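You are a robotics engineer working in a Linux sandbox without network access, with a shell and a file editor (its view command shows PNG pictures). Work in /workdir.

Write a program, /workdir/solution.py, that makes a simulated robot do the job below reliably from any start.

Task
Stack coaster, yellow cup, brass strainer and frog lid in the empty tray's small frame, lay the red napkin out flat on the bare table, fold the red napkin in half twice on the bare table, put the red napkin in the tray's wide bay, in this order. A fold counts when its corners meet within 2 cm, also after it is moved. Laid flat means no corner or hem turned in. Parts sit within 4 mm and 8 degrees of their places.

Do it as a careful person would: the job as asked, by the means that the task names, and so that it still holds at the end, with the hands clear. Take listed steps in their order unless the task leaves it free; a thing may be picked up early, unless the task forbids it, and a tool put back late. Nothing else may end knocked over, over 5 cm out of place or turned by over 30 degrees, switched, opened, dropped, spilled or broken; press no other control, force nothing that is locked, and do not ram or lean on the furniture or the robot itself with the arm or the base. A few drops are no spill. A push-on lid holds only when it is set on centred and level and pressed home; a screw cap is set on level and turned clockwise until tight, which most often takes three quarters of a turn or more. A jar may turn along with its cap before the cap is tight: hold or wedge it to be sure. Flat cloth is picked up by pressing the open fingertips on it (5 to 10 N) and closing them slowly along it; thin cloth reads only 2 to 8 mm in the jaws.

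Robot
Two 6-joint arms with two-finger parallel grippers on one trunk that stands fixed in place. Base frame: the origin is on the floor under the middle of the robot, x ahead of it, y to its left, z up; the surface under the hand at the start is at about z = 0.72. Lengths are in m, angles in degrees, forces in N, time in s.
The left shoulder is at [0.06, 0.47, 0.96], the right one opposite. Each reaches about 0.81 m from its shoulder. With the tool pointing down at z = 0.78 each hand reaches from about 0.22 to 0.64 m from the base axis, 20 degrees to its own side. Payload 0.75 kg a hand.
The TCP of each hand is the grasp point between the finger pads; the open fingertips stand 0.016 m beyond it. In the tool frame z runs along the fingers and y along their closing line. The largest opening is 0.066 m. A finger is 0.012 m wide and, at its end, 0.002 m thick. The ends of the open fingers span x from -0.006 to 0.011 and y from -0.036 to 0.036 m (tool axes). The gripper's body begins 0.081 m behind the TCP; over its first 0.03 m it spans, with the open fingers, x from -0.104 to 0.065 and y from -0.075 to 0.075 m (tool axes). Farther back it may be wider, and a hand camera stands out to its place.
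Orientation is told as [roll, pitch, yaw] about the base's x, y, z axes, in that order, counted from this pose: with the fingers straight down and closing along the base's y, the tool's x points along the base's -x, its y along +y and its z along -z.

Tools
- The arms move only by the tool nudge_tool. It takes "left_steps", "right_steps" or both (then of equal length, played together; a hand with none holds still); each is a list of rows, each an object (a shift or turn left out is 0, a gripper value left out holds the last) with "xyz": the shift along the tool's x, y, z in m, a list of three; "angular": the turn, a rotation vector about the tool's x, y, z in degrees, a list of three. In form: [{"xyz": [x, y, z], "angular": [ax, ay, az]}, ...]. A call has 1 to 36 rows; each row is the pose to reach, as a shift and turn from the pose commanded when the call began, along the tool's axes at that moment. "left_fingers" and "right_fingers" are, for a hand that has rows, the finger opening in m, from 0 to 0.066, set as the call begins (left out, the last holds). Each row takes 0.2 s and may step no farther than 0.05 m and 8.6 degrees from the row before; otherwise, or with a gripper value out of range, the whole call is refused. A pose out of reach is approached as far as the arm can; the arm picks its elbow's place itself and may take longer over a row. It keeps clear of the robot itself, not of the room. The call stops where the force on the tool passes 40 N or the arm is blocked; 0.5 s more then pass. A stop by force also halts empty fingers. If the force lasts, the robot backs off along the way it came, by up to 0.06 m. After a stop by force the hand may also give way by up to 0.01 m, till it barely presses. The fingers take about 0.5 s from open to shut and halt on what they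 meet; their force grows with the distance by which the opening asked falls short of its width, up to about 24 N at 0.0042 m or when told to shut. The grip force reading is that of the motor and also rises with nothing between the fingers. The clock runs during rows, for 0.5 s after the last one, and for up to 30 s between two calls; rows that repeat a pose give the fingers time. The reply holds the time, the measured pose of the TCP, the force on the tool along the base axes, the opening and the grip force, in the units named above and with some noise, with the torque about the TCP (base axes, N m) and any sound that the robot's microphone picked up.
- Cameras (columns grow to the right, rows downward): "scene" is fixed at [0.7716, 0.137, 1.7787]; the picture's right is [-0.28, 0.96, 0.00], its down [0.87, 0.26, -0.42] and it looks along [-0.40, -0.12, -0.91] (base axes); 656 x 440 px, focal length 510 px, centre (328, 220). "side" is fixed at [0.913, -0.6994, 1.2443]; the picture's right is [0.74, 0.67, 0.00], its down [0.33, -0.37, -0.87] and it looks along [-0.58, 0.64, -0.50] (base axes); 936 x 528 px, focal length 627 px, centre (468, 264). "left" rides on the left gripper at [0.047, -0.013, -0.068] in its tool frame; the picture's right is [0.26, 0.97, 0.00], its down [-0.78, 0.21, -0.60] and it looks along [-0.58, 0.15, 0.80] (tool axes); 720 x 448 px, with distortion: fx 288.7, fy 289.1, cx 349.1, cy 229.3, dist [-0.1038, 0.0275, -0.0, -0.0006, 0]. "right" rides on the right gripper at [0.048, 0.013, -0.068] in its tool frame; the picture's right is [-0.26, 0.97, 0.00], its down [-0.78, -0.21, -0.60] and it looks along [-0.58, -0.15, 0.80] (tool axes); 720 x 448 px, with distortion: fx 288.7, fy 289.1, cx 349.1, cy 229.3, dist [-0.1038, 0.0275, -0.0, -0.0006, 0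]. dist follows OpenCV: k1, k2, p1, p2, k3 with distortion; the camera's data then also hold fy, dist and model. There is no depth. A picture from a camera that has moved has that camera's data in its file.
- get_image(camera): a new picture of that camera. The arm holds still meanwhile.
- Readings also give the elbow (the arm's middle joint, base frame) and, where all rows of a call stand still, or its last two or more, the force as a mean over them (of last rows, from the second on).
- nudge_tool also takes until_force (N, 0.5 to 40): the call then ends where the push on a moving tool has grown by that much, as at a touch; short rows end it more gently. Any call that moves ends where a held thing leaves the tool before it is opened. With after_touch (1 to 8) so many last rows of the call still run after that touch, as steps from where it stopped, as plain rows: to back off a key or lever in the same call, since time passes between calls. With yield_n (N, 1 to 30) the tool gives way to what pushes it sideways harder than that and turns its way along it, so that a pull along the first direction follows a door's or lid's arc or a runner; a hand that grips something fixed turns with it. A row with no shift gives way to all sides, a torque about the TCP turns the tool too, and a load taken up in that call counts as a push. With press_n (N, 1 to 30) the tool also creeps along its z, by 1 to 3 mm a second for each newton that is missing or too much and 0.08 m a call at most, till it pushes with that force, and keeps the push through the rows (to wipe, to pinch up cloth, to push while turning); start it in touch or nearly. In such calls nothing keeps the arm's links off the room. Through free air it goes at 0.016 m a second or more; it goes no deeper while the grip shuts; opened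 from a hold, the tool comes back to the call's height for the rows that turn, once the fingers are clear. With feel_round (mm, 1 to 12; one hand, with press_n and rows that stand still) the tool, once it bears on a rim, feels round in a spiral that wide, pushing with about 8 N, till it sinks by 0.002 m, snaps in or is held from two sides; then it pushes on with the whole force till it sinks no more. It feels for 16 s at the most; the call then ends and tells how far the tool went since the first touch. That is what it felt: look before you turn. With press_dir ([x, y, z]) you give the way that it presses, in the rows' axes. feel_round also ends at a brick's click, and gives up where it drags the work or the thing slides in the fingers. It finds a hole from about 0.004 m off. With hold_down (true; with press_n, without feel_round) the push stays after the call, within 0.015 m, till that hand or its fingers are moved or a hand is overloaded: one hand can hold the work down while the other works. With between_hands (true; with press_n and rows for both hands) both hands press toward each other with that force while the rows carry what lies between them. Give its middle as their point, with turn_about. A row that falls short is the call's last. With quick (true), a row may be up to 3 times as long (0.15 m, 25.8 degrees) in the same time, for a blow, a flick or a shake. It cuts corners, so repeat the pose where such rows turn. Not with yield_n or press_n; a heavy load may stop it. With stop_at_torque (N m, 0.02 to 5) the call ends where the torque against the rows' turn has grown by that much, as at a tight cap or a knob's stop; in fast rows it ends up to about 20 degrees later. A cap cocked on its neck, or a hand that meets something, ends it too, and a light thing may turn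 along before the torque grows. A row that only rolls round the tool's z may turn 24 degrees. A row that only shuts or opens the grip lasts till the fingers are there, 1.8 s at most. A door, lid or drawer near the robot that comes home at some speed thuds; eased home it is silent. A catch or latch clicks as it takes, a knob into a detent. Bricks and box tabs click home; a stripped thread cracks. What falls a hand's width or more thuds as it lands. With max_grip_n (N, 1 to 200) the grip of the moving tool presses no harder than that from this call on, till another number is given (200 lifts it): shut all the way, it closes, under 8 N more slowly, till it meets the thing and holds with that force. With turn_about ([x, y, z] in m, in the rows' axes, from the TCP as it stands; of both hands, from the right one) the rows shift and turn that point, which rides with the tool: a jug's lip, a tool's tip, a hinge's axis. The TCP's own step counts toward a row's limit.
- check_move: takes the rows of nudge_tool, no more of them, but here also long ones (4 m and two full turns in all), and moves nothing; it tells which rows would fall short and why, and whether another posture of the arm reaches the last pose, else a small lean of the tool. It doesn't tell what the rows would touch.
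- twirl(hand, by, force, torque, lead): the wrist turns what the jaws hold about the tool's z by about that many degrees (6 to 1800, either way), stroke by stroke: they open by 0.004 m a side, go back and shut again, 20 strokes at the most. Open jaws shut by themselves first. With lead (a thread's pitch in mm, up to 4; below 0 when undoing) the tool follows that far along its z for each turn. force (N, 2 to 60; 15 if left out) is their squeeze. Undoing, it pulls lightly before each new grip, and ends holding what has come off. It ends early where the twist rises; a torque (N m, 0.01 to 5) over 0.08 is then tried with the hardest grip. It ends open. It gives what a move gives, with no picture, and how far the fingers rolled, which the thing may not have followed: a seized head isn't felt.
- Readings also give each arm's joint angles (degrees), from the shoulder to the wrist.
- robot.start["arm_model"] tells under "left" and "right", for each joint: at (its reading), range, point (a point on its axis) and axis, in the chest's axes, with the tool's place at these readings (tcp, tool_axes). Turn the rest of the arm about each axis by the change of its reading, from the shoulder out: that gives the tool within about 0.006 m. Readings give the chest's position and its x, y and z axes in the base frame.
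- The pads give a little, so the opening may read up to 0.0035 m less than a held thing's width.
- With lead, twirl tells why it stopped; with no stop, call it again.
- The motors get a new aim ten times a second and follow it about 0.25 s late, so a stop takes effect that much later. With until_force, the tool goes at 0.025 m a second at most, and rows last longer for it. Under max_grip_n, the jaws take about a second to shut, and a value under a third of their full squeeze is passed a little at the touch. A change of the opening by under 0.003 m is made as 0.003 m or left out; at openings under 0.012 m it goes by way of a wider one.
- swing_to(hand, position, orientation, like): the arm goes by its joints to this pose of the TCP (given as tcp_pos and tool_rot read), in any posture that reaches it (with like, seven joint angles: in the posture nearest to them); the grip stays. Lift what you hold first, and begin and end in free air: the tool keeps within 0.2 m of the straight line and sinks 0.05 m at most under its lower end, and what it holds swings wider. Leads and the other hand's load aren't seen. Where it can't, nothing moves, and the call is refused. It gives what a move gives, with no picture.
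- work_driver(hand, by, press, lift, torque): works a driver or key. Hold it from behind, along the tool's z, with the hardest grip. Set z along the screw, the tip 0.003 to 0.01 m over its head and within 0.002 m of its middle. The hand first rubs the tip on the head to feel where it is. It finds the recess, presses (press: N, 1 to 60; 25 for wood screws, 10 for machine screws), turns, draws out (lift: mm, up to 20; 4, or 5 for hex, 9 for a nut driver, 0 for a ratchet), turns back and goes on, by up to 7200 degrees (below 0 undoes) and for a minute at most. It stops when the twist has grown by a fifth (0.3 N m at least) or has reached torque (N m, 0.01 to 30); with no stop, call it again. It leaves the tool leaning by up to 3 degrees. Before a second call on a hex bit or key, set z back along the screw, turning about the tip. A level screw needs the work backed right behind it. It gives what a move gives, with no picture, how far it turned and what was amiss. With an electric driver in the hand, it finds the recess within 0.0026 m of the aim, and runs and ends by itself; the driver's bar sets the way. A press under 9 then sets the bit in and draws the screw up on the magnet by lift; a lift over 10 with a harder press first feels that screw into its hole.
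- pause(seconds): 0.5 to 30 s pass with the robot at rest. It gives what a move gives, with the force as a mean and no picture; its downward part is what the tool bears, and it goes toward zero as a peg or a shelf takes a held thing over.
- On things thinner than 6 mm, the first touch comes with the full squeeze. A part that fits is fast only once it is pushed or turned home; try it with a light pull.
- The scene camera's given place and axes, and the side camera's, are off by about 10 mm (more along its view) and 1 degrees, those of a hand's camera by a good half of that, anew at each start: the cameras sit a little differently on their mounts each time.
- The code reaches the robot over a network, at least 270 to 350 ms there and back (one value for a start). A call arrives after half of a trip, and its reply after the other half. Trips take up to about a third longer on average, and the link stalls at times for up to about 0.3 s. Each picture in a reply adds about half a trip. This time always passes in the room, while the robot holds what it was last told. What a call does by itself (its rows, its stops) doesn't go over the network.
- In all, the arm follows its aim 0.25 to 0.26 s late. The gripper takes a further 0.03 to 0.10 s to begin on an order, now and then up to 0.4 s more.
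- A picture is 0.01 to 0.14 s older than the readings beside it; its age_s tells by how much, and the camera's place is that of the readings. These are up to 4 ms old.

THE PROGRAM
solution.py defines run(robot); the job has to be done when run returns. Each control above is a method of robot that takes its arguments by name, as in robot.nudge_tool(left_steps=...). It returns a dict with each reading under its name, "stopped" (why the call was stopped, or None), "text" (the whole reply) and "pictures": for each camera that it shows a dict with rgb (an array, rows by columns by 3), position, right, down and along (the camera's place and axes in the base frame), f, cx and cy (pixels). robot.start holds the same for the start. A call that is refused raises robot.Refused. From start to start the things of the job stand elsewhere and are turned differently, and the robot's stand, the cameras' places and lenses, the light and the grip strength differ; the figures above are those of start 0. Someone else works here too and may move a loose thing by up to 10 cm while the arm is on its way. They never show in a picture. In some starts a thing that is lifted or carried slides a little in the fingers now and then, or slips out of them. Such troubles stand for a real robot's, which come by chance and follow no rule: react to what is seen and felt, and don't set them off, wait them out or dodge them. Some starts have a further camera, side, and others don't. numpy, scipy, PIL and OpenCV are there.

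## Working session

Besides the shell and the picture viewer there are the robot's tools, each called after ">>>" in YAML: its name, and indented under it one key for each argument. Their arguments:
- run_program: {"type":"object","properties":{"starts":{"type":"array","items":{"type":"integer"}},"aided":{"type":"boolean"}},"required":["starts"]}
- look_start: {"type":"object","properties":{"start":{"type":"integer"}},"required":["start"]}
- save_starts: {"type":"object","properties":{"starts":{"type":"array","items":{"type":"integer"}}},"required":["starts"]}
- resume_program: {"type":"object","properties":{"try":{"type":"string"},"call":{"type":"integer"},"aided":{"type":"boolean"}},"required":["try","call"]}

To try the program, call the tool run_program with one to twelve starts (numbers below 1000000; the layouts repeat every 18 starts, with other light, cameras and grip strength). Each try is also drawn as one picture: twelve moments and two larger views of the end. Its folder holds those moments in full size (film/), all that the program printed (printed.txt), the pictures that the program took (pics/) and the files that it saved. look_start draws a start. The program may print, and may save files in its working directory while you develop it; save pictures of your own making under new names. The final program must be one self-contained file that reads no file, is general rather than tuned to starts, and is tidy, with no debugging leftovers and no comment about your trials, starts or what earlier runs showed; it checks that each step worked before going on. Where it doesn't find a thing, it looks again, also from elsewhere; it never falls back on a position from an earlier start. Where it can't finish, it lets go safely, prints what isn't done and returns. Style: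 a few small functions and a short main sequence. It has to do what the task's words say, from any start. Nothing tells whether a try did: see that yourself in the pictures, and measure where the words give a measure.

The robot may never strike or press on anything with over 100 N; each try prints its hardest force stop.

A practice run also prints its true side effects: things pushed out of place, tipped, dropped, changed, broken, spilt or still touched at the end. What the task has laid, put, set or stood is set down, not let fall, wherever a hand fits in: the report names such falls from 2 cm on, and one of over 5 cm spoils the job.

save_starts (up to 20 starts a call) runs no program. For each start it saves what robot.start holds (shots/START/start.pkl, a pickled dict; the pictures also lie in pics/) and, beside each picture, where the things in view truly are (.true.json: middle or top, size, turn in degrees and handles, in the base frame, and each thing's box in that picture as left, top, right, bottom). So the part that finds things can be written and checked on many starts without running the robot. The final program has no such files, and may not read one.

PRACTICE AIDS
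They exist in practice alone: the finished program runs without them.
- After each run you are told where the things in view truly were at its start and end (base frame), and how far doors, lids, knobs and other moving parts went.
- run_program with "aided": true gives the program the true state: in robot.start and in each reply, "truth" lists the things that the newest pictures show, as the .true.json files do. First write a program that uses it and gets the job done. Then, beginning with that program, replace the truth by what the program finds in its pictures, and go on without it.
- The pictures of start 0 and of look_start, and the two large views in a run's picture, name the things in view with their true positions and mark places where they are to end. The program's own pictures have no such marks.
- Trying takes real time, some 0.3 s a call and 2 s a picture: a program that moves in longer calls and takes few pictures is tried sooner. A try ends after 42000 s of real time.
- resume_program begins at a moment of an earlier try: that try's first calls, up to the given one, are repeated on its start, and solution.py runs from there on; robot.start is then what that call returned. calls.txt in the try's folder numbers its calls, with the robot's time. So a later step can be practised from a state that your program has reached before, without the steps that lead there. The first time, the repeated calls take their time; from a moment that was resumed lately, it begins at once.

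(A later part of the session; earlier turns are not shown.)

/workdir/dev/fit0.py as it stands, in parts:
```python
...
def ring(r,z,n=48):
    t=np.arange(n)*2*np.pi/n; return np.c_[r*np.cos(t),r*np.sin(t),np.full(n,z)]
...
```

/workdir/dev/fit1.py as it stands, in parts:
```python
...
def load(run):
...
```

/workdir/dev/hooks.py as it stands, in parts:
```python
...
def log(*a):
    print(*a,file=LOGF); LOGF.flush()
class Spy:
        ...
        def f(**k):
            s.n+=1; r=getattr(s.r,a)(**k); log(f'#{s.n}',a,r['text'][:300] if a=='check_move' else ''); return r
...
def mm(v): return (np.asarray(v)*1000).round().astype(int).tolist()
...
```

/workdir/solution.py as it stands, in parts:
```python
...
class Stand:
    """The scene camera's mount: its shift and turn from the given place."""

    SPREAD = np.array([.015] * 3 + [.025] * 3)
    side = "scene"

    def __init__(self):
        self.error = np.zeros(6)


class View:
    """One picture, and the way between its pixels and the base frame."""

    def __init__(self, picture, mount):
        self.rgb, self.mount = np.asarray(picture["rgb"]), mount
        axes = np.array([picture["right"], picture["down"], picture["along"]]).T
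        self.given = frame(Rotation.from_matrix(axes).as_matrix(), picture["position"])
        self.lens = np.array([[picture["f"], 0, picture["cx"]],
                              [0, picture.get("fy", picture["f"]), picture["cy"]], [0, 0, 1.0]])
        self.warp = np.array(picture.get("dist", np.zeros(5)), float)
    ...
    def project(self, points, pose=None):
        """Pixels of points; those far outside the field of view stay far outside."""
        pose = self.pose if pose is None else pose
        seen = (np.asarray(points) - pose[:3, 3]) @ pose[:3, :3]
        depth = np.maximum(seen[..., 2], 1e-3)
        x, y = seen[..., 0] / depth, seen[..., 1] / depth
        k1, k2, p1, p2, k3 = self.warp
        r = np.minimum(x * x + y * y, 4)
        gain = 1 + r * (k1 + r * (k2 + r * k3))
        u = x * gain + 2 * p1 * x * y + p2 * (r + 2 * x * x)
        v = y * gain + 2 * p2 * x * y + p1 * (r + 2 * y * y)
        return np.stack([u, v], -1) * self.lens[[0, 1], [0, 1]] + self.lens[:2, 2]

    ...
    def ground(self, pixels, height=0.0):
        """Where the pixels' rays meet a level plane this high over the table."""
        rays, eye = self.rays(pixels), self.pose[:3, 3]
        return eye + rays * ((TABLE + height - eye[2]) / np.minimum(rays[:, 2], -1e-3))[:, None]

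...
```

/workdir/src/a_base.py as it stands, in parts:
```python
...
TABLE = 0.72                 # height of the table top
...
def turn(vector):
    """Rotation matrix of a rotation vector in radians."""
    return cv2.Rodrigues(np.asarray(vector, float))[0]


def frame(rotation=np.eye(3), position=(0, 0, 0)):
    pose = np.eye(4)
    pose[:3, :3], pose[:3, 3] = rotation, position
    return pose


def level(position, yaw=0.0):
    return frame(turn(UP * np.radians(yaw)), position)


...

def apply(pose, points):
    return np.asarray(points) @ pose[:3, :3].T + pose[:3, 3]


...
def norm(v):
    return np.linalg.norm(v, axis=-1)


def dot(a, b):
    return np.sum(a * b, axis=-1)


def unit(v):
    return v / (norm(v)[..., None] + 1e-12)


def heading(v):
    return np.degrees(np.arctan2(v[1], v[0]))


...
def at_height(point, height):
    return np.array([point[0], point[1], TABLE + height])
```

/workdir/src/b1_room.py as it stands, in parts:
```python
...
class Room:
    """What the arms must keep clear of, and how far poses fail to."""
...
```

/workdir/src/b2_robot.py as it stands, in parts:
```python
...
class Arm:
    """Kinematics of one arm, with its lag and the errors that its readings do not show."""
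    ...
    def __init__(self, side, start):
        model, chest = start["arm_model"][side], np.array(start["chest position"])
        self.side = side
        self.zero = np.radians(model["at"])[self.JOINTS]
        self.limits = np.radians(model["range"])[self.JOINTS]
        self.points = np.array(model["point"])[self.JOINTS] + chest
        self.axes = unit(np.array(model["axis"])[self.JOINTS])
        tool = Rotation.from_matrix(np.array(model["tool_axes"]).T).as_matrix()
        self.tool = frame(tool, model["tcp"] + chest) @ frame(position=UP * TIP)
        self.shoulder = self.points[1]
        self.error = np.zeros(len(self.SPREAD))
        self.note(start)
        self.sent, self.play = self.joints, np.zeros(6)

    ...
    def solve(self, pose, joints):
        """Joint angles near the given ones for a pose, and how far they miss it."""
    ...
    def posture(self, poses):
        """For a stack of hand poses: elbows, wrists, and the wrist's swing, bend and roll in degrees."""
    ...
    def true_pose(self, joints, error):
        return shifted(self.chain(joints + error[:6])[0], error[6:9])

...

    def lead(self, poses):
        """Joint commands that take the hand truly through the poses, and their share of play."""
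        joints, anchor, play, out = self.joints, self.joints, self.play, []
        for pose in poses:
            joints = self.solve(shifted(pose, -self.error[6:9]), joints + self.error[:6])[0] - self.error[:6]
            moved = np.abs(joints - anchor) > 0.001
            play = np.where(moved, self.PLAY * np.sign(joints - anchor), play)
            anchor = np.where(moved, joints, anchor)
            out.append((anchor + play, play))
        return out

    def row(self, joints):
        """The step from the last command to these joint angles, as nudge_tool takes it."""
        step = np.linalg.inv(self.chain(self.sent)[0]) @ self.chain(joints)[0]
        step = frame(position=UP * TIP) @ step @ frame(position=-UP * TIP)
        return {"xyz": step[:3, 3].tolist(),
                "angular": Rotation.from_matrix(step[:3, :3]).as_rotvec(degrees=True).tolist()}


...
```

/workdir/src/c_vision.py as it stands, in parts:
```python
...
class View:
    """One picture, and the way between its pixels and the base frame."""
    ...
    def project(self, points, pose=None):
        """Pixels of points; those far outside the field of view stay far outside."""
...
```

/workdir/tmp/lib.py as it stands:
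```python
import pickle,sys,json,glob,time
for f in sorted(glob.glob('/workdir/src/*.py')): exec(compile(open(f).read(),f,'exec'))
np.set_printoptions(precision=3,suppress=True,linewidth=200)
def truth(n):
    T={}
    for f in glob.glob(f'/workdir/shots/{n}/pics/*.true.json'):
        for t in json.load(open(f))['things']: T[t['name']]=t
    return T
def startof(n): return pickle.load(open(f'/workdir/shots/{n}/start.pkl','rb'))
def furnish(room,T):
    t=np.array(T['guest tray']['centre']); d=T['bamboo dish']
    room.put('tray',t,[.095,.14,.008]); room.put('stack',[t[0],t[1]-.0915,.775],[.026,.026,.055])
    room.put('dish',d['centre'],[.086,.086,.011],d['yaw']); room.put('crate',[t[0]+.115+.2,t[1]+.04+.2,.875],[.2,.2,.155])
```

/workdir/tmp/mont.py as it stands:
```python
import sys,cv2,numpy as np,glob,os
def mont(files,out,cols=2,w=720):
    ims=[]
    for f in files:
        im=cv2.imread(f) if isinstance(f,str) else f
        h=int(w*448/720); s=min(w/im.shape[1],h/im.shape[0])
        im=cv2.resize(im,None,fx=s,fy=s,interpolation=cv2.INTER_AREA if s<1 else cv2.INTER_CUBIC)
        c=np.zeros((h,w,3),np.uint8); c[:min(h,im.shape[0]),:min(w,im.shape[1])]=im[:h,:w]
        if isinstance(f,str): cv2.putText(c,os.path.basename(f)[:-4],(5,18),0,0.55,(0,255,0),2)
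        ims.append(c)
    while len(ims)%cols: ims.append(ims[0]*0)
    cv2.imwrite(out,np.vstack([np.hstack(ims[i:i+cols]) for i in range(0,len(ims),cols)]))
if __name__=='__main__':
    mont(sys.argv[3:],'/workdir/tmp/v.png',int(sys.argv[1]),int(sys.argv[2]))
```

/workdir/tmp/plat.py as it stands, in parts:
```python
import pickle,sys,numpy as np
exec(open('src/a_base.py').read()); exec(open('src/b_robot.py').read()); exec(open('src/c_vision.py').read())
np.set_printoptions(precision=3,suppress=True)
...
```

View /workdir/tmp/v.png

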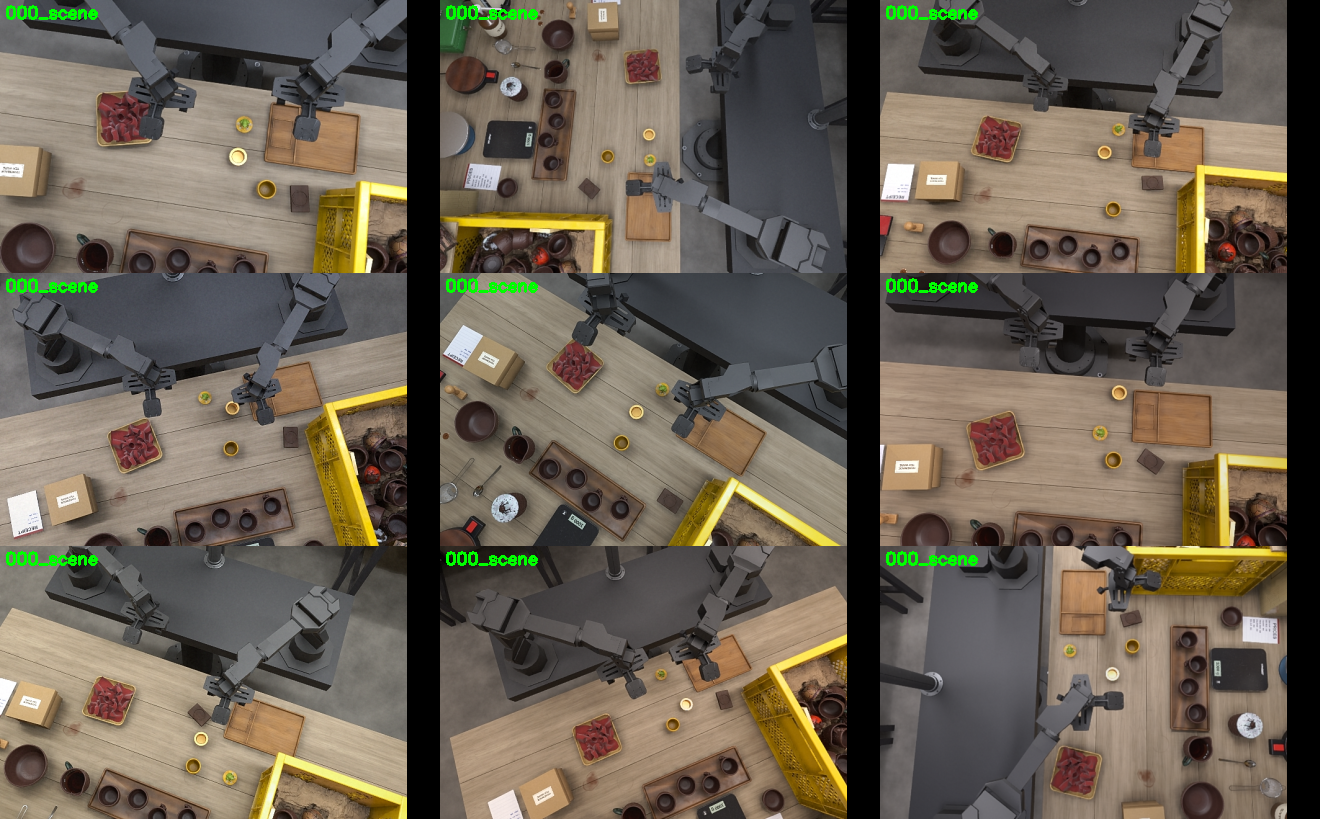

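```bash
cd /workdir && cat > tmp/t.py <<'E'
exec(open('/workdir/tmp/lib.py').read())
for n in range(7,18):
    T=truth(n); s=startof(n); t=np.array(T['guest tray']['centre'][:2]) if 'guest tray' in T else np.array([.385,.32]); f=lambda k:(np.round((np.array(T[k]['centre'][:2])-t)*1000).astype(int).tolist() if k in T else None)
    sh=np.array([.06,.47]); r=[round(float(norm(np.array(T[k]['centre'][:2])-sh)),2) if k in T else None for k in ('wooden coaster','yellow guest cup','brass strainer','frog lid')]
    print(n,t,'dish',f('bamboo dish'),'co',f('wooden coaster'),T.get('wooden coaster',{}).get('yaw'),'cup',f('yellow guest cup'),'st',f('brass strainer'),'lid',f('frog lid'),r,'L',np.round(s['left_tcp_pos'],2),'R',np.round(s['right_tcp_pos'],2),'side' in s['pictures'],f('spare wooden slat'))
E
python3 tmp/t.py; ls runs/003_start0/pics/*.png | head -50 | xargs -n1 basename | tr '\n' ' '; python3 tmp/mont.py 3 440 runs/003_start4/pics/000_left.png runs/003_start4/pics/000_right.png $(ls runs/003_start4/pics/*left.png | sed -n '3p;7p;11p;15p') $(ls runs/003_start4/pics/*right.png | sed -n '3p;8p;13p')
```

```text
7 [0.385 0.32 ] dish [115, -589] co [209, -43] -64.0 cup [232, -171] st [116, -259] lid [-61, -300] [0.57, 0.64, 0.6, 0.52] L [0.33 0.72 1.  ] R [ 0.43 -0.24  0.96] True None
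8 [0.385 0.32 ] dish [79, -674] co [272, -72] 128.0 cup [187, -256] st [46, -234] lid [-13, -357] [0.64, 0.65, 0.53, 0.6] L [0.38 0.18 0.98] R [ 0.37 -0.2   1.01] True [307, 65]
9 [0.385 0.22 ] dish [73, -607] co [303, -32] -2.0 cup [225, -287] st [101, -305] lid [-28, -271] [0.69, 0.77, 0.7, 0.6] L [0.41 0.08 0.95] R [ 0.35 -0.23  1.05] True [306, 65]
10 [0.385 0.22 ] dish [56, -624] co [224, -61] -112.0 cup [163, -166] st [65, -290] lid [-27, -282] [0.63, 0.64, 0.67, 0.61] L [0.35 0.03 0.98] R [ 0.36 -0.22  1.01] True [306, 65]
11 [0.385 0.42 ] dish [90, -593] co [175, -64] -164.0 cup [238, -230] st [67, -216] lid [-9, -212] [0.51, 0.63, 0.47, 0.41] L [0.39 0.26 0.97] R [ 0.34 -0.1   1.02] True [307, 65]
12 [0.485 0.42 ] dish [124, -610] co [157, -72] 148.0 cup [164, -204] st [-73, -194] lid [72, -252] [0.59, 0.64, 0.43, 0.58] L [0.37 0.28 0.96] R [ 0.35 -0.04  0.99] True None
13 [0.385 0.42 ] dish [111, -608] co [42, -256] 154.0 cup [240, -207] st [133, -215] lid [229, -67] [0.48, 0.62, 0.53, 0.57] L [0.42 0.25 1.02] R [ 0.28 -0.07  1.03] True [307, 65]
14 [0.385 0.42 ] dish [2, -623] co [160, -35] -138.0 cup [183, -268] st [67, -253] lid [-23, -305] [0.49, 0.6, 0.5, 0.47] L [0.38 0.29 0.99] R [ 0.28 -0.08  1.05] True [307, 65]
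15 [0.435 0.37 ] dish [51, -593] co [207, -28] 5.0 cup [178, -289] st [37, -196] lid [80, -324] [0.6, 0.68, 0.51, 0.62] L [0.31 0.17 1.05] R [ 0.32 -0.14  1.  ] True None
16 [0.335 0.27 ] dish [112, -615] co [169, -44] 80.0 cup [183, -301] st [126, -211] lid [-43, -253] [0.51, 0.68, 0.57, 0.51] L [0.35 0.06 1.03] R [ 0.32 -0.15  1.03] True [306, 65]
17 [0.335 0.37 ] dish [-10, -682] co [199, -67] 107.0 cup [199, -194] st [123, -303] lid [-48, -208] [0.5, 0.56, 0.57, 0.38] L [0.45 0.27 0.98] R [ 0.34 -0.07  1.01] True [307, 65]
000_left.png 000_right.png 000_scene.png 000_side.png 003_left.png 006_left.png 008_left.png 010_left.png 013_left.png 015_left.png 018_left.png 021_left.png 023_left.png 026_left.png 028_left.png 031_left.png 033_left.png 036_left.png 038_left.png 040_left.png 043_left.png 045_left.png 048_left.png 050_left.png 053_left.png 055_scene.png 057_right.png 059_right.png 062_right.png 064_right.png 067_right.png 069_right.png 072_right.png 074_right.png 077_right.png 079_right.png 082_right.png 084_right.png 087_right.png 089_right.png 092_right.png 094_right.png 
```

View /workdir/tmp/v.png

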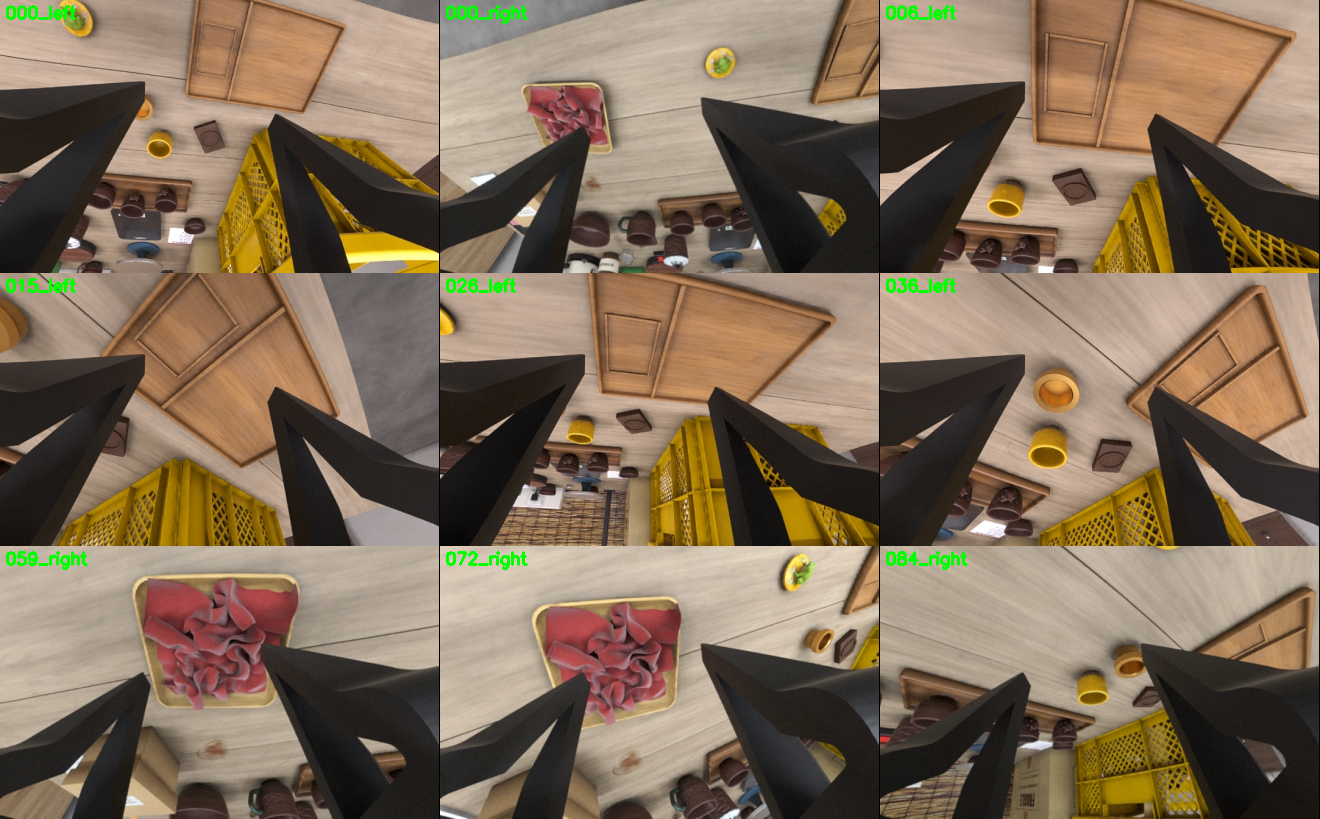

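```bash
cd /workdir && cat > tmp/t.py <<'E'
exec(open('/workdir/tmp/lib.py').read())
import sys; sys.path.insert(0,'dev')
s=pickle.load(open('tmp/shape.pkl','rb')); print(np.round(s,1))
out=[];ims=[]
for n in range(18):
    s=startof(n)
    for side in ('left','right'):
        a=Arm(side,s); v=View(s['pictures'][side],a); w=a.width
        seat=np.linalg.inv(a.read)@v.given
        g=cv2.GaussianBlur(v.rgb.max(2).astype(np.float32),(0,0),.7); row=[]
        for sg in (-1,1):
            u=v.project(apply(a.pose,[.011,sg*w/2,0])); x0,y0=np.round(u).astype(int)-35; P=g[y0:y0+70,x0:x0+70]
            m=cv2.morphologyEx((P<70).astype(np.uint8),cv2.MORPH_OPEN,np.ones((2,2))); k,lab=cv2.connectedComponents(m); l=lab[60,5 if sg<0 else 64] or lab[69,20 if sg<0 else 50]
            ys,xs=np.nonzero(lab==l); i=np.argmax(-sg*xs*.7-ys); t=np.array([xs[i]+x0,ys[i]+y0]); row.append((t-u).round().astype(int).tolist())
        out.append(row)
        if n<3:
            im=v.rgb.copy(); im=(255*(im/255)**.6).astype(np.uint8)
            for sg in (-1,1):
                for p in ([.011,0,0],[-.006,0,0],[.011,.003,0],[.014,0,-.02],[.014,.008,-.02],[.02,0,-.05],[.02,.02,-.05],[-.01,0,-.03],[-.02,0,-.06]):
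                    u=v.project(apply(a.pose,[p[0],sg*(w/2+p[1]),p[2]])); cv2.circle(im,tuple(np.round(u).astype(int)),2,(0,255,0),-1)
            ims.append(im)
        if n<4: print(n,side,seat[:3,3]*1000,v.lens[0],v.warp,w)
o=np.array(out); print(np.median(o[::2],0),np.median(o[1::2],0),o.std(0)); print(o.reshape(18,-1).tolist())
cv2.imwrite('tmp/v.png',np.vstack([np.hstack(ims[:2]),np.hstack(ims[2:4])])[...,::-1])
E
python3 tmp/t.py
```

```text
[ 94.9   5.   95.   13.8  92.6   8.5  86.1  18.6  75.3  21.6  27.4  45.9  25.6  14.8  26.1  18.1  26.2  31.2  23.8  18.9  26.4   9.6   6.   38.9  26.3  13.  448.1 646. ]
0 left [ 46.331 -13.437 -83.163] [288.7   0.  349.1] [-0.104  0.028 -0.    -0.001  0.   ] 0.0659
0 right [ 47.64   12.744 -83.248] [288.7   0.  349.1] [-0.104  0.028 -0.    -0.001  0.   ] 0.0659
1 left [ 47.162 -11.261 -83.031] [288.7   0.  349.1] [-0.104  0.028 -0.    -0.001  0.   ] 0.0661
1 right [ 47.933  12.828 -83.163] [288.7   0.  349.1] [-0.104  0.028 -0.    -0.001  0.   ] 0.0661
2 left [ 47.313 -14.031 -82.92 ] [288.7   0.  349.1] [-0.104  0.028 -0.    -0.001  0.   ] 0.0659
2 right [ 47.124  12.505 -83.477] [288.7   0.  349.1] [-0.104  0.028 -0.    -0.001  0.   ] 0.0659
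3 left [ 48.596 -12.417 -82.8  ] [288.7   0.  349.1] [-0.104  0.028 -0.    -0.001  0.   ] 0.0661
3 right [ 47.777  12.344 -83.177] [288.7   0.  349.1] [-0.104  0.028 -0.    -0.001  0.   ] 0.0661
[[-4.   5. ]
 [-1.   3.5]] [[ 3.   7.5]
 [-2.5  6.5]] [[11.844  8.703]
 [13.734 12.724]]
[[-3, 9, 8, 11, 10, 13, 5, 15], [1, 9, 0, 9, -6, 13, -12, 16], [-4, 1, -2, 1, 16, 12, 10, 17], [-12, -4, -7, -1, 1, -1, -5, -3], [-13, -10, 2, -7, -10, 15, -15, 17], [-31, 11, -35, 15, -8, -7, 6, -16], [-1, 4, -35, 8, 23, 1, 3, 7], [-18, 14, -13, 13, -16, 7, 6, 0], [-13, 16, -7, 16, 6, 9, -10, 13], [-10, -1, 3, 3, 10, 8, 8, 7], [-9, 19, -35, -35, -1, -3, -10, -1], [-7, 20, 10, 19, 0, 17, -35, -35], [8, -5, -4, -7, -8, -5, -21, -3], [3, -8, 14, -6, 11, 13, 1, 15], [18, 6, 7, 4, 21, -8, -2, -2], [9, 4, 3, 3, 4, 9, -25, 15], [3, -4, 5, -5, 2, -2, -3, -2], [-4, 20, -11, 15, 20, 5, 8, 6]]
```

View /workdir/tmp/v.png

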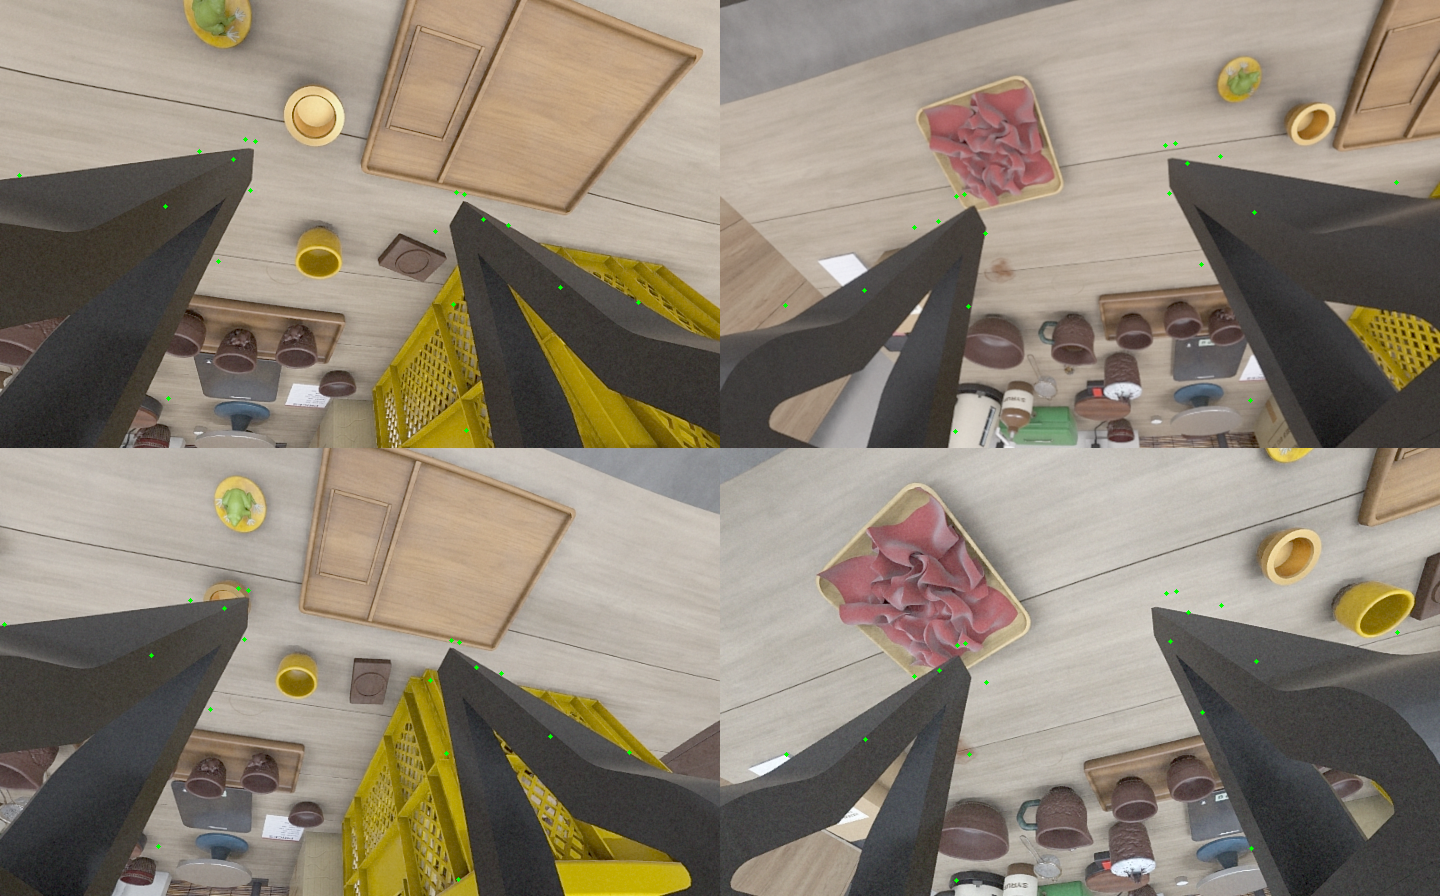

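```bash
cd /workdir && mkdir -p bak && cp -r src bak/src_068 && cat > src/c_vision.py <<'E'


# ---------------------------------------------------------------- pictures

class Stand:
    """The scene camera's mount: its shift and turn from the given place."""

    SPREAD = np.array([.015] * 3 + [.025] * 3)
    side = "scene"

    def __init__(self):
        self.error, self.wood = np.zeros(6), None


class View:
    """One picture, and the way between its pixels and the base frame."""

    def __init__(self, picture, mount, others=()):
        self.rgb, self.mount = np.asarray(picture["rgb"]), mount
        axes = np.array([picture["right"], picture["down"], picture["along"]]).T
        self.given = frame(Rotation.from_matrix(axes).as_matrix(), picture["position"])
        self.lens = np.array([[picture["f"], 0, picture["cx"]],
                              [0, picture.get("fy", picture["f"]), picture["cy"]], [0, 0, 1.0]])
        self.warp = np.array(picture.get("dist", np.zeros(5)), float)
        self.clear = np.ones(self.rgb.shape[:2], np.float32)
        if isinstance(mount, Arm):
            self.joints, self.width = mount.joints, mount.width
            self.given = np.linalg.inv(mount.read) @ self.given
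        self.known = None
        self.mask_arms(others)
        soft = cv2.GaussianBlur(self.rgb.astype(np.float32), (0, 0), 0.7)
        logs = np.log(soft + 8)
        self.warmth = (soft[..., 0] - soft[..., 2]) / (soft.sum(2) + 10)
        self.tints = np.dstack([logs[..., 0] - logs[..., 1], logs[..., 1] - logs[..., 2], np.log(soft.mean(2) + 8)])
        if mount.wood is None:
            tints, seen = self.from_above(grid([.36, -.4], [.7, .3], .005), wood=0)
            bright = tints[seen][tints[seen][:, 2] > np.percentile(tints[seen][:, 2], 40)]
            mount.wood = np.median(bright, 0)

    @property
    def pose(self):
        """The camera's pose, with the errors of what it is mounted on as now known."""
        error = self.mount.error
        if self.known is None or (self.known[0] != error).any():
            self.carrier = self.mount.true_pose(self.joints, error) if isinstance(self.mount, Arm) else np.eye(4)
            self.known = error.copy(), self.carrier @ nudged(self.given, error[-6:])
        return self.known[1]

    def mask_arms(self, others):
        """Marks the pixels that the camera's own fingers or the other arms may cover."""
        eye = self.pose[:3, 3]
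        if isinstance(self.mount, Arm):
            for side in (-1, 1):
                outline = [(x, side * (self.width / 2 + y), -back) for back, x0, x1, y1 in FINGER
                           for x in (x0, x1) for y in (-.002, y1)]
                pixels = self.project(apply(self.carrier, outline)).astype(np.int32)
                cv2.fillConvexPoly(self.clear, cv2.convexHull(pixels), 0)
        for arm in others:
            for ball, radius in zip(*arm.outline()):
                if (ball - eye) @ self.pose[:3, 2] > 0.5 * norm(ball - eye):
                    size = self.lens[0, 0] * (radius + 0.003) / ((ball - eye) @ self.pose[:3, 2])
                    cv2.circle(self.clear, self.project(ball).astype(int).tolist(), int(size), 0, -1)

    def project(self, points):
        """Pixels of points; those far outside the field of view stay far outside."""
        seen = (np.asarray(points) - self.pose[:3, 3]) @ self.pose[:3, :3]
        depth = np.maximum(seen[..., 2], 1e-3)
        x, y = seen[..., 0] / depth, seen[..., 1] / depth
        k1, k2, p1, p2, k3 = self.warp
        r = np.minimum(x * x + y * y, 4)
        gain = 1 + r * (k1 + r * (k2 + r * k3))
        u = x * gain + 2 * p1 * x * y + p2 * (r + 2 * x * x)
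        v = y * gain + 2 * p2 * x * y + p1 * (r + 2 * y * y)
        return np.stack([u, v], -1) * self.lens[[0, 1], [0, 1]] + self.lens[:2, 2]

    def rays(self, pixels):
        pixels = np.asarray(pixels, float).reshape(-1, 1, 2)
        flat = cv2.undistortPointsIter(pixels, self.lens, self.warp, None, None, (3, 30, 1e-9))[:, 0]
        return unit(np.c_[flat, np.ones(len(flat))] @ self.pose[:3, :3].T)

    def ground(self, pixels, height=0.0):
        """Where the pixels' rays meet a level plane this high over the table."""
        rays, eye = self.rays(pixels), self.pose[:3, 3]
        return eye + rays * ((TABLE + height - eye[2]) / np.minimum(rays[:, 2], -1e-3))[:, None]

    def from_above(self, points, wood=None):
        """The tints at a grid of points, less those of the table's wood, and which points are in sight.

        Tints are the logs of red over green, of green over blue and of the brightness.
        """
        pixels = self.project(points)
        return sample(self.tints, pixels) - (self.mount.wood if wood is None else wood), sample(self.clear, pixels) > .99


# A finger's outline: distance from its tip, extent along the tool's x, thickness.
FINGER = ((-.002, -.008, .008, .004), (.02, -.011, .016, .014), (.045, -.018, .024, .03), (.07, -.024, .027, .035))


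def sample(image, pixels):
    pixels = np.clip(pixels, -9, 9999).astype(np.float32)
    return cv2.remap(image, pixels[..., 0], pixels[..., 1], cv2.INTER_LINEAR)


def grid(low, high, cell, height=0.0):
    x, y = np.meshgrid(np.arange(low[0], high[0], cell), np.arange(low[1], high[1], cell), indexing="ij")
    return np.dstack([x, y, np.full(x.shape, TABLE + height)])


def adjust(terms, unknowns, scale, rounds=3):
    """Robust least squares on the errors of the unknowns. A term is a function and what it depends on."""
    slots = [(holder, k) for holder in unknowns for k in np.flatnonzero(holder.SPREAD)]
    spread = np.array([holder.SPREAD[k] for holder, k in slots])
    for _ in range(rounds):
        normal, slope = np.eye(len(slots)), np.array([holder.error[k] for holder, k in slots]) / spread
        for misses, *holders in terms:
            base, columns = misses(), []
            used = [i for i, (holder, _) in enumerate(slots) if holder in holders]
            for i in used:
                holder, k = slots[i]
                holder.error[k] += 1e-3 * spread[i]
                columns.append((misses() - base) / 1e-3)
                holder.error[k] -= 1e-3 * spread[i]
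            weighted = np.reshape(columns, (len(used), len(base))) / (scale ** 2 + base ** 2) / 4
            normal[np.ix_(used, used)] += weighted @ np.reshape(columns, weighted.shape).T
            slope[used] += weighted @ base
        for (holder, k), step in zip(slots, np.linalg.solve(normal, slope) * spread):
            holder.error[k] -= step


# ---------------------------------------------------------------- things of known shape

class Thing:
    """A thing of the job: its outline, its colour and where it is thought to be."""

    LYING = np.array([.03, .03, 0, 0, 0, .2])

    def __init__(self, name, rings, colour, height):
        """rings: half length, half width, corner radius and height of its sections, in mm."""
        self.name, self.colour, self.height = name, colour, height
        self.half = np.max(rings, 0)[:2] / 1000
        self.corner = max(ring[2] for ring in rings) / 1000
        self.round = self.corner >= self.half.max()
        angles = np.radians(np.concatenate([np.linspace(0, 90, 9) + 90 * k for k in range(4)]))
        signs = np.repeat([[1, 1], [-1, 1], [-1, -1], [1, -1]], 9, 0)
        self.hull = np.vstack([np.c_[signs * [a - r, b - r] + r * np.c_[np.cos(angles), np.sin(angles)], [z] * 36]
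                               for a, b, r, z in rings]) / 1000
        self.put(np.eye(4))

    def put(self, pose, spread=LYING):
        self.seat, self.error = pose, np.zeros(6)
        self.SPREAD = spread * [1, 1, 1, 1, 1, not self.round]

    @property
    def pose(self):
        return nudged(self.seat, self.error)

    @property
    def place(self):
        return self.pose[:3, 3]

    @property
    def yaw(self):
        return heading(self.pose[:3, 0])

    def spot(self, view, low, high, cell=0.003):
        """The best match of its colour and outline in an area: the pose and a score up to 1."""
        rim = self.half.max() * 1.5
        points = grid(np.array(low[:2]) - rim, np.array(high[:2]) + rim, cell, self.height)
        tints, seen = view.from_above(points)
        likeness = np.clip(self.colour(*np.moveaxis(tints, -1, 0)), 0, 1).astype(np.float32) * seen
        reach = np.arange(-int(rim / cell), int(rim / cell) + 1) * cell
        offsets, edge = np.dstack(np.meshgrid(reach, reach, indexing="ij")), len(reach) // 2
        best = (None, -1)
        for yaw in [0] if self.round else np.arange(-45, 45 if self.half[0] == self.half[1] else 135, 6):
            beyond = np.abs(offsets @ level([0, 0, 0], yaw)[:2, :2]) - self.half + self.corner
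            out = norm(np.maximum(beyond, 0)) - self.corner
            inner, outer = (out <= 0).astype(np.float32), ((out > .004) & (out < .013)).astype(np.float32)
            inside, around, shown = (cv2.filter2D(image, -1, part / part.sum())[edge:-edge, edge:-edge] for image, part
                                     in ((likeness, inner), (likeness, outer), (seen.astype(np.float32), outer)))
            score = inside - around - (1 - shown) / 2
            at = np.unravel_index(score.argmax(), score.shape)
            if score[at] > best[1]:
                best = level(at_height(points[edge:, edge:][at], 0), yaw), score[at]
        return best

    def edges(self, view, reach):
        """A term that tells how far its outline lies from the edges seen within reach pixels, and their share."""
        away = apply(self.pose, self.hull) - view.pose[:3, 3]
        corners = self.hull[cv2.convexHull((away[:, :2] / -away[:, 2:] * 1000).astype(np.float32), returnPoints=False)[:, 0]]
        sides = np.roll(corners, -1, 0) - corners
        run = np.r_[0, np.cumsum(norm(sides))]
        marks = np.linspace(0, run[-1], 48 if self.half.max() < .05 else 120, endpoint=False)
        index = np.searchsorted(run, marks, "right") - 1
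        points = corners[index] + unit(sides[index]) * (marks - run[index])[:, None]
        pixels = view.project(apply(self.pose, points))
        outward = unit(view.project(apply(self.pose, points + unit(sides[index]) * 1e-4)) - pixels) @ [[0, 1], [-1, 0]]
        steps = np.arange(-reach, reach + 0.1, 0.5)
        lines = pixels[:, None] + outward[:, None] * steps[:, None]
        image = -view.tints[..., 2] / 6 if self is COASTER else view.warmth
        fall = -ndimage.gaussian_filter1d(sample(image, lines), 2, order=1) * (sample(view.clear, lines) > .99)
        peak = np.argmax(fall * np.exp(-0.5 * (steps / reach) ** 2), 1).clip(1, len(steps) - 2)
        before, top, after = (fall[np.arange(len(peak)), peak + k] for k in (-1, 0, 1))
        offset = steps[peak] + 0.25 * np.clip((before - after) / np.minimum(before - 2 * top + after, -1e-9), -1, 1)
        shown = sample(view.clear, lines[:, ::max(1, len(steps) // 2)]).min(1) > .99
        good = shown & (top > 0.004)
        points, outward, found = points[good], outward[good], (pixels + outward * offset[:, None])[good]
        share = np.sum(good & (np.abs(offset) < 1.5)) / len(good)
        return (lambda: dot(view.project(apply(self.pose, points)) - found, outward), view.mount, self), share

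    def fit(self, views, reaches=(16, 10, 6, 4, 3)):
        """Moves it onto its edges in the pictures. Tells the largest share of its outline that matches."""
        for reach in reaches:
            adjust([self.edges(view, reach)[0] for view in views], [self], max(reach / 5, 0.6), rounds=2)
        return max(self.edges(view, 4)[1] for view in views)


def band(value, low, high, soft):
    return np.minimum(value - low, high - value) / soft + 0.5


TRAY = Thing("tray", [(95, 140, 8.5, 5), (95, 140, 8.5, 14), (92.6, 137.6, 8.5, 0)],
             lambda red, yellow, light: np.minimum(band(red, .09, .45, .08), band(yellow, .08, .6, .08)), .012)
DISH = Thing("dish", [(86, 86, 21, 19), (75, 75, 21, 0)],
             lambda red, yellow, light: np.maximum(red / .5, band(yellow, .12, .6, .1)), .02)
COASTER = Thing("coaster", [(39.5, 26.6, 1, 0), (39.5, 26.6, 1, 13)],
                lambda red, yellow, light: np.min([-light / .4, band(red, 0, .35, .08), (.15 - yellow) / .1], 0), .01)
CUP = Thing("cup", [(26, 26, 26, 49), (27.4, 27.4, 27.4, 46), (26.1, 26.1, 26.1, 18), (20, 20, 20, 9)],
            lambda red, yellow, light: np.minimum((yellow - .4) / .3, (red + .15) / .1), .035)
STRAINER = Thing("strainer", [(26.2, 26.2, 26.2, 31), (26.2, 26.2, 26.2, 24), (19, 19, 19, 0)],
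                 lambda red, yellow, light: np.minimum(yellow / .3, (red + .15) / .1), .025)
LID = Thing("lid", [(26.4, 26.4, 26.4, 9.6), (26.4, 26.4, 26.4, 6)],
            lambda red, yellow, light: yellow / .5, .01)
PARTS = (COASTER, CUP, STRAINER, LID)
E
python3 - <<'E'
s=open('src/a_base.py').read()
s=s.replace('''def apply(pose, points):''','''def nudged(pose, change):
    """The pose after a shift and a turn (radians) about its own origin."""
    return frame(turn(change[3:]) @ pose[:3, :3], pose[:3, 3] + change[:3])


def apply(pose, points):''')
open('src/a_base.py','w').write(s)
s=open('src/b2_robot.py').read()
s=s.replace("        self.error = np.zeros(len(self.SPREAD))\n","        self.error, self.wood = np.zeros(len(self.SPREAD)), None\n")
s=s.replace('''    def lead(self, poses):''','''    def outline(self):
        """Centres and radii of balls that cover the whole arm."""
        elbow, wrist, _ = self.posture(self.pose[None])
        links = np.vstack([np.linspace(wrist[0], elbow[0], 12), np.linspace(elbow[0], self.shoulder, 10)])
        hand = Room.BALLS[:, :3] + np.outer(Room.BALLS[:, 4], [0, self.width / 2, 0])
        tips = [(0, side * self.width / 2, -back) for side in (-1, 1) for back in (.005, .017, .042)]
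        return (np.vstack([apply(self.pose, np.vstack([hand, tips])), links]),
                np.r_[Room.BALLS[:, 3], [.005, .007, .012] * 2, [.03] * 12, [.045] * 10])

    def lead(self, poses):''')
open('src/b2_robot.py','w').write(s)
E
cat > tmp/t.py <<'E'
exec(open('/workdir/tmp/lib.py').read())
NM={'tray':'guest tray','dish':'bamboo dish','coaster':'wooden coaster','cup':'yellow guest cup','strainer':'brass strainer','lid':'frog lid'}
ims=[]
for n in range(18):
    s=startof(n); T=truth(n); L,A=Arm('left',s),Arm('right',s); v=View(s['pictures']['scene'],Stand(),(L,A)); row=[]; t0=time.time()
    for th in (TRAY,DISH,*PARTS):
        if NM[th.name] not in T: continue
        c=np.array(T[NM[th.name]]['centre'])
        P,sc=th.spot(v,*(((.3,-.55),(.75,.55),.006) if th in (TRAY,DISH) else ((.22,-.3),(.75,.42)) if th is COASTER else (c-.04,c+.04)))
        txt=f"{th.name[:3]} {np.round((P[:2,3]-c[:2])*1000).astype(int)} {sc:.2f}"
        if th.round:
            g=grid(P[:2,3]-.024,P[:2,3]+.025,.002,th.height); t,_=v.from_above(g); r=norm((g-P[:3,3])[...,:2]); txt+=f" a{np.percentile(t[r<.016][:,0],25):.2f} b{np.median(t[r<.022][:,1]):.2f} L{np.median(t[(r<.025)&(r>.019)][:,2]):.2f}"
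        row.append(txt)
    print(n,' | '.join(row),round(time.time()-t0,1))
    if n<2:
        for w in (v,View(s['pictures']['left' if n else 'right'],L if n else A,(A if n else L,))):
            im=w.rgb.copy(); im[w.clear<1]=im[w.clear<1]*.6+[0,80,0]; ims.append(cv2.resize(im,(600,390)))
cv2.imwrite('tmp/v.png',np.vstack([np.hstack(ims[:2]),np.hstack(ims[2:4])])[...,::-1])
E
python3 tmp/t.py
```

```text
0 tra [-31  12] 0.83 | dis [-26  20] 0.87 | coa [-37  12] 0.48 | cup [-33  15] 0.70 a0.11 b0.91 L-0.44 | str [-25  14] 0.40 a0.08 b0.42 L-0.41 | lid [-32  16] 0.85 a-0.23 b0.67 L-0.30 0.5
1 tra [17  6] 0.76 | dis [25  0] 0.52 | coa [12  7] 0.53 | cup [15  9] 0.70 a0.10 b0.96 L-0.60 | str [11  8] 0.71 a-0.05 b0.30 L0.35 | lid [16  7] 0.88 a-0.25 b0.65 L-0.03 0.5
2 tra [31 34] 0.34 | dis [  7 -34] 0.85 | coa [  0 -28] 0.56 | cup [  3 -30] 0.75 a0.15 b1.06 L-0.47 | str [  2 -31] 0.86 a0.13 b0.42 L0.24 | lid [  1 -32] 0.84 a-0.23 b0.63 L0.03 0.5
3 tra [3 4] 0.74 | dis [ 6 12] 0.68 | coa [-3  6] 0.43 | cup [0 9] 0.69 a0.11 b1.11 L-0.54 | str [ 2 11] 0.86 a0.07 b0.39 L0.26 | lid [4 7] 0.89 a-0.25 b0.66 L-0.09 0.5
4 tra [23 -6] 0.64 | dis [ 14 -13] 0.90 | coa [14 -9] 0.55 | cup [15 -6] 0.71 a0.11 b0.91 L-0.56 | str [ 11 -13] 0.37 a-0.06 b0.12 L0.16 | lid [ 16 -11] 0.85 a-0.24 b0.65 L-0.09 0.5
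5 tra [-25  92] 0.42 | dis [-20  21] 0.88 | coa [-26  21] 0.67 | cup [-24  21] 0.67 a0.10 b0.91 L-0.45 | str [-25  23] 0.87 a0.15 b0.46 L0.18 | lid [-26  19] 0.64 a-0.24 b0.72 L-0.07 0.5
6 tra [-11  90] 0.45 | dis [-10   2] 0.89 | coa [-15   6] 0.47 | cup [-12   3] 0.69 a0.12 b0.88 L-0.62 | str [-10   2] 0.60 a0.15 b0.46 L-0.13 | lid [-14   1] 0.87 a-0.25 b0.66 L-0.05 0.5
7 dis [  7 -14] 0.85 | coa [ -1 -12] 0.64 | cup [  0 -12] 0.66 a0.10 b0.99 L-0.49 | str [  5 -16] 0.80 a0.08 b0.40 L0.07 | lid [  4 -20] 0.81 a-0.22 b0.55 L0.02 0.3
8 tra [ -7 -30] 0.41 | dis [-5 -7] 0.69 | coa [-16 -22] 0.57 | cup [-12 -12] 0.83 a0.15 b1.05 L-0.34 | str [ -7 -13] 0.81 a0.11 b0.38 L0.38 | lid [ -5 -11] 0.86 a-0.22 b0.65 L0.01 0.5
9 tra [-7 46] 0.59 | dis [-11  14] 0.78 | coa [-11   8] 0.51 | cup [-12   9] 0.67 a0.13 b1.00 L-0.51 | str [-13  11] 0.89 a0.13 b0.42 L0.29 | lid [-14  10] 0.70 a-0.25 b0.65 L-0.15 0.5
10 tra [ 23 -20] 0.34 | dis [ 12 -29] 0.85 | coa [ 17 -23] 0.54 | cup [ 15 -21] 0.73 a0.10 b1.07 L-0.60 | str [ 8 -7] 0.18 a-0.08 b0.04 L0.10 | lid [ 13 -23] 0.67 a-0.23 b0.64 L-0.07 0.5
11 tra [11 -4] 0.39 | dis [14  4] 0.90 | coa [ 6 -1] 0.71 | cup [6 3] 0.70 a0.09 b0.83 L-0.34 | str [ 8 17] 0.20 a-0.07 b0.02 L-0.02 | lid [10 -2] 0.82 a-0.23 b0.68 L-0.25 0.5
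12 tra [-11 -22] 0.91 | dis [-12 -21] 0.88 | coa [-13 -20] 0.62 | cup [-15 -18] 0.65 a0.09 b1.03 L-0.49 | str [-16 -19] 0.90 a0.14 b0.44 L0.24 | lid [-14 -20] 0.88 a-0.24 b0.64 L0.01 0.5
13 tra [  5 -28] 0.72 | dis [ 11 -29] 0.91 | coa [  4 -28] 0.54 | cup [  3 -27] 0.68 a0.11 b1.03 L-0.57 | str [  5 -28] 0.77 a0.07 b0.39 L0.20 | lid [  1 -26] 0.90 a-0.23 b0.68 L-0.04 0.5
14 tra [-7 -4] 0.80 | dis [-6 -8] 0.89 | coa [-9 -6] 0.75 | cup [-9 -6] 0.75 a0.13 b0.93 L-0.47 | str [-10  -7] 0.90 a0.15 b0.45 L0.20 | lid [-8 -5] 0.84 a-0.23 b0.63 L-0.13 0.5
15 tra [ -3 -14] 0.96 | dis [  3 -12] 0.90 | coa [-16  19] 0.43 | cup [ 0 -9] 0.66 a0.10 b0.93 L-0.40 | str [  2 -19] 0.23 a-0.08 b0.04 L-0.24 | lid [  1 -11] 0.85 a-0.22 b0.63 L-0.03 0.5
16 tra [-11  -4] 0.41 | dis [-12   2] 0.90 | coa [-16  -3] 0.59 | cup [-15   0] 0.66 a0.11 b0.93 L-0.39 | str [-16  -7] 0.30 a-0.10 b0.09 L-0.01 | lid [-14  -2] 0.84 a-0.20 b0.60 L-0.16 0.5
17 tra [13 10] 0.75 | dis [14 17] 0.83 | coa [14 10] 0.59 | cup [15 15] 0.76 a0.12 b1.10 L-0.38 | str [14 29] 0.24 a-0.06 b0.06 L0.17 | lid [16 13] 0.84 a-0.23 b0.64 L0.01 0.5
```

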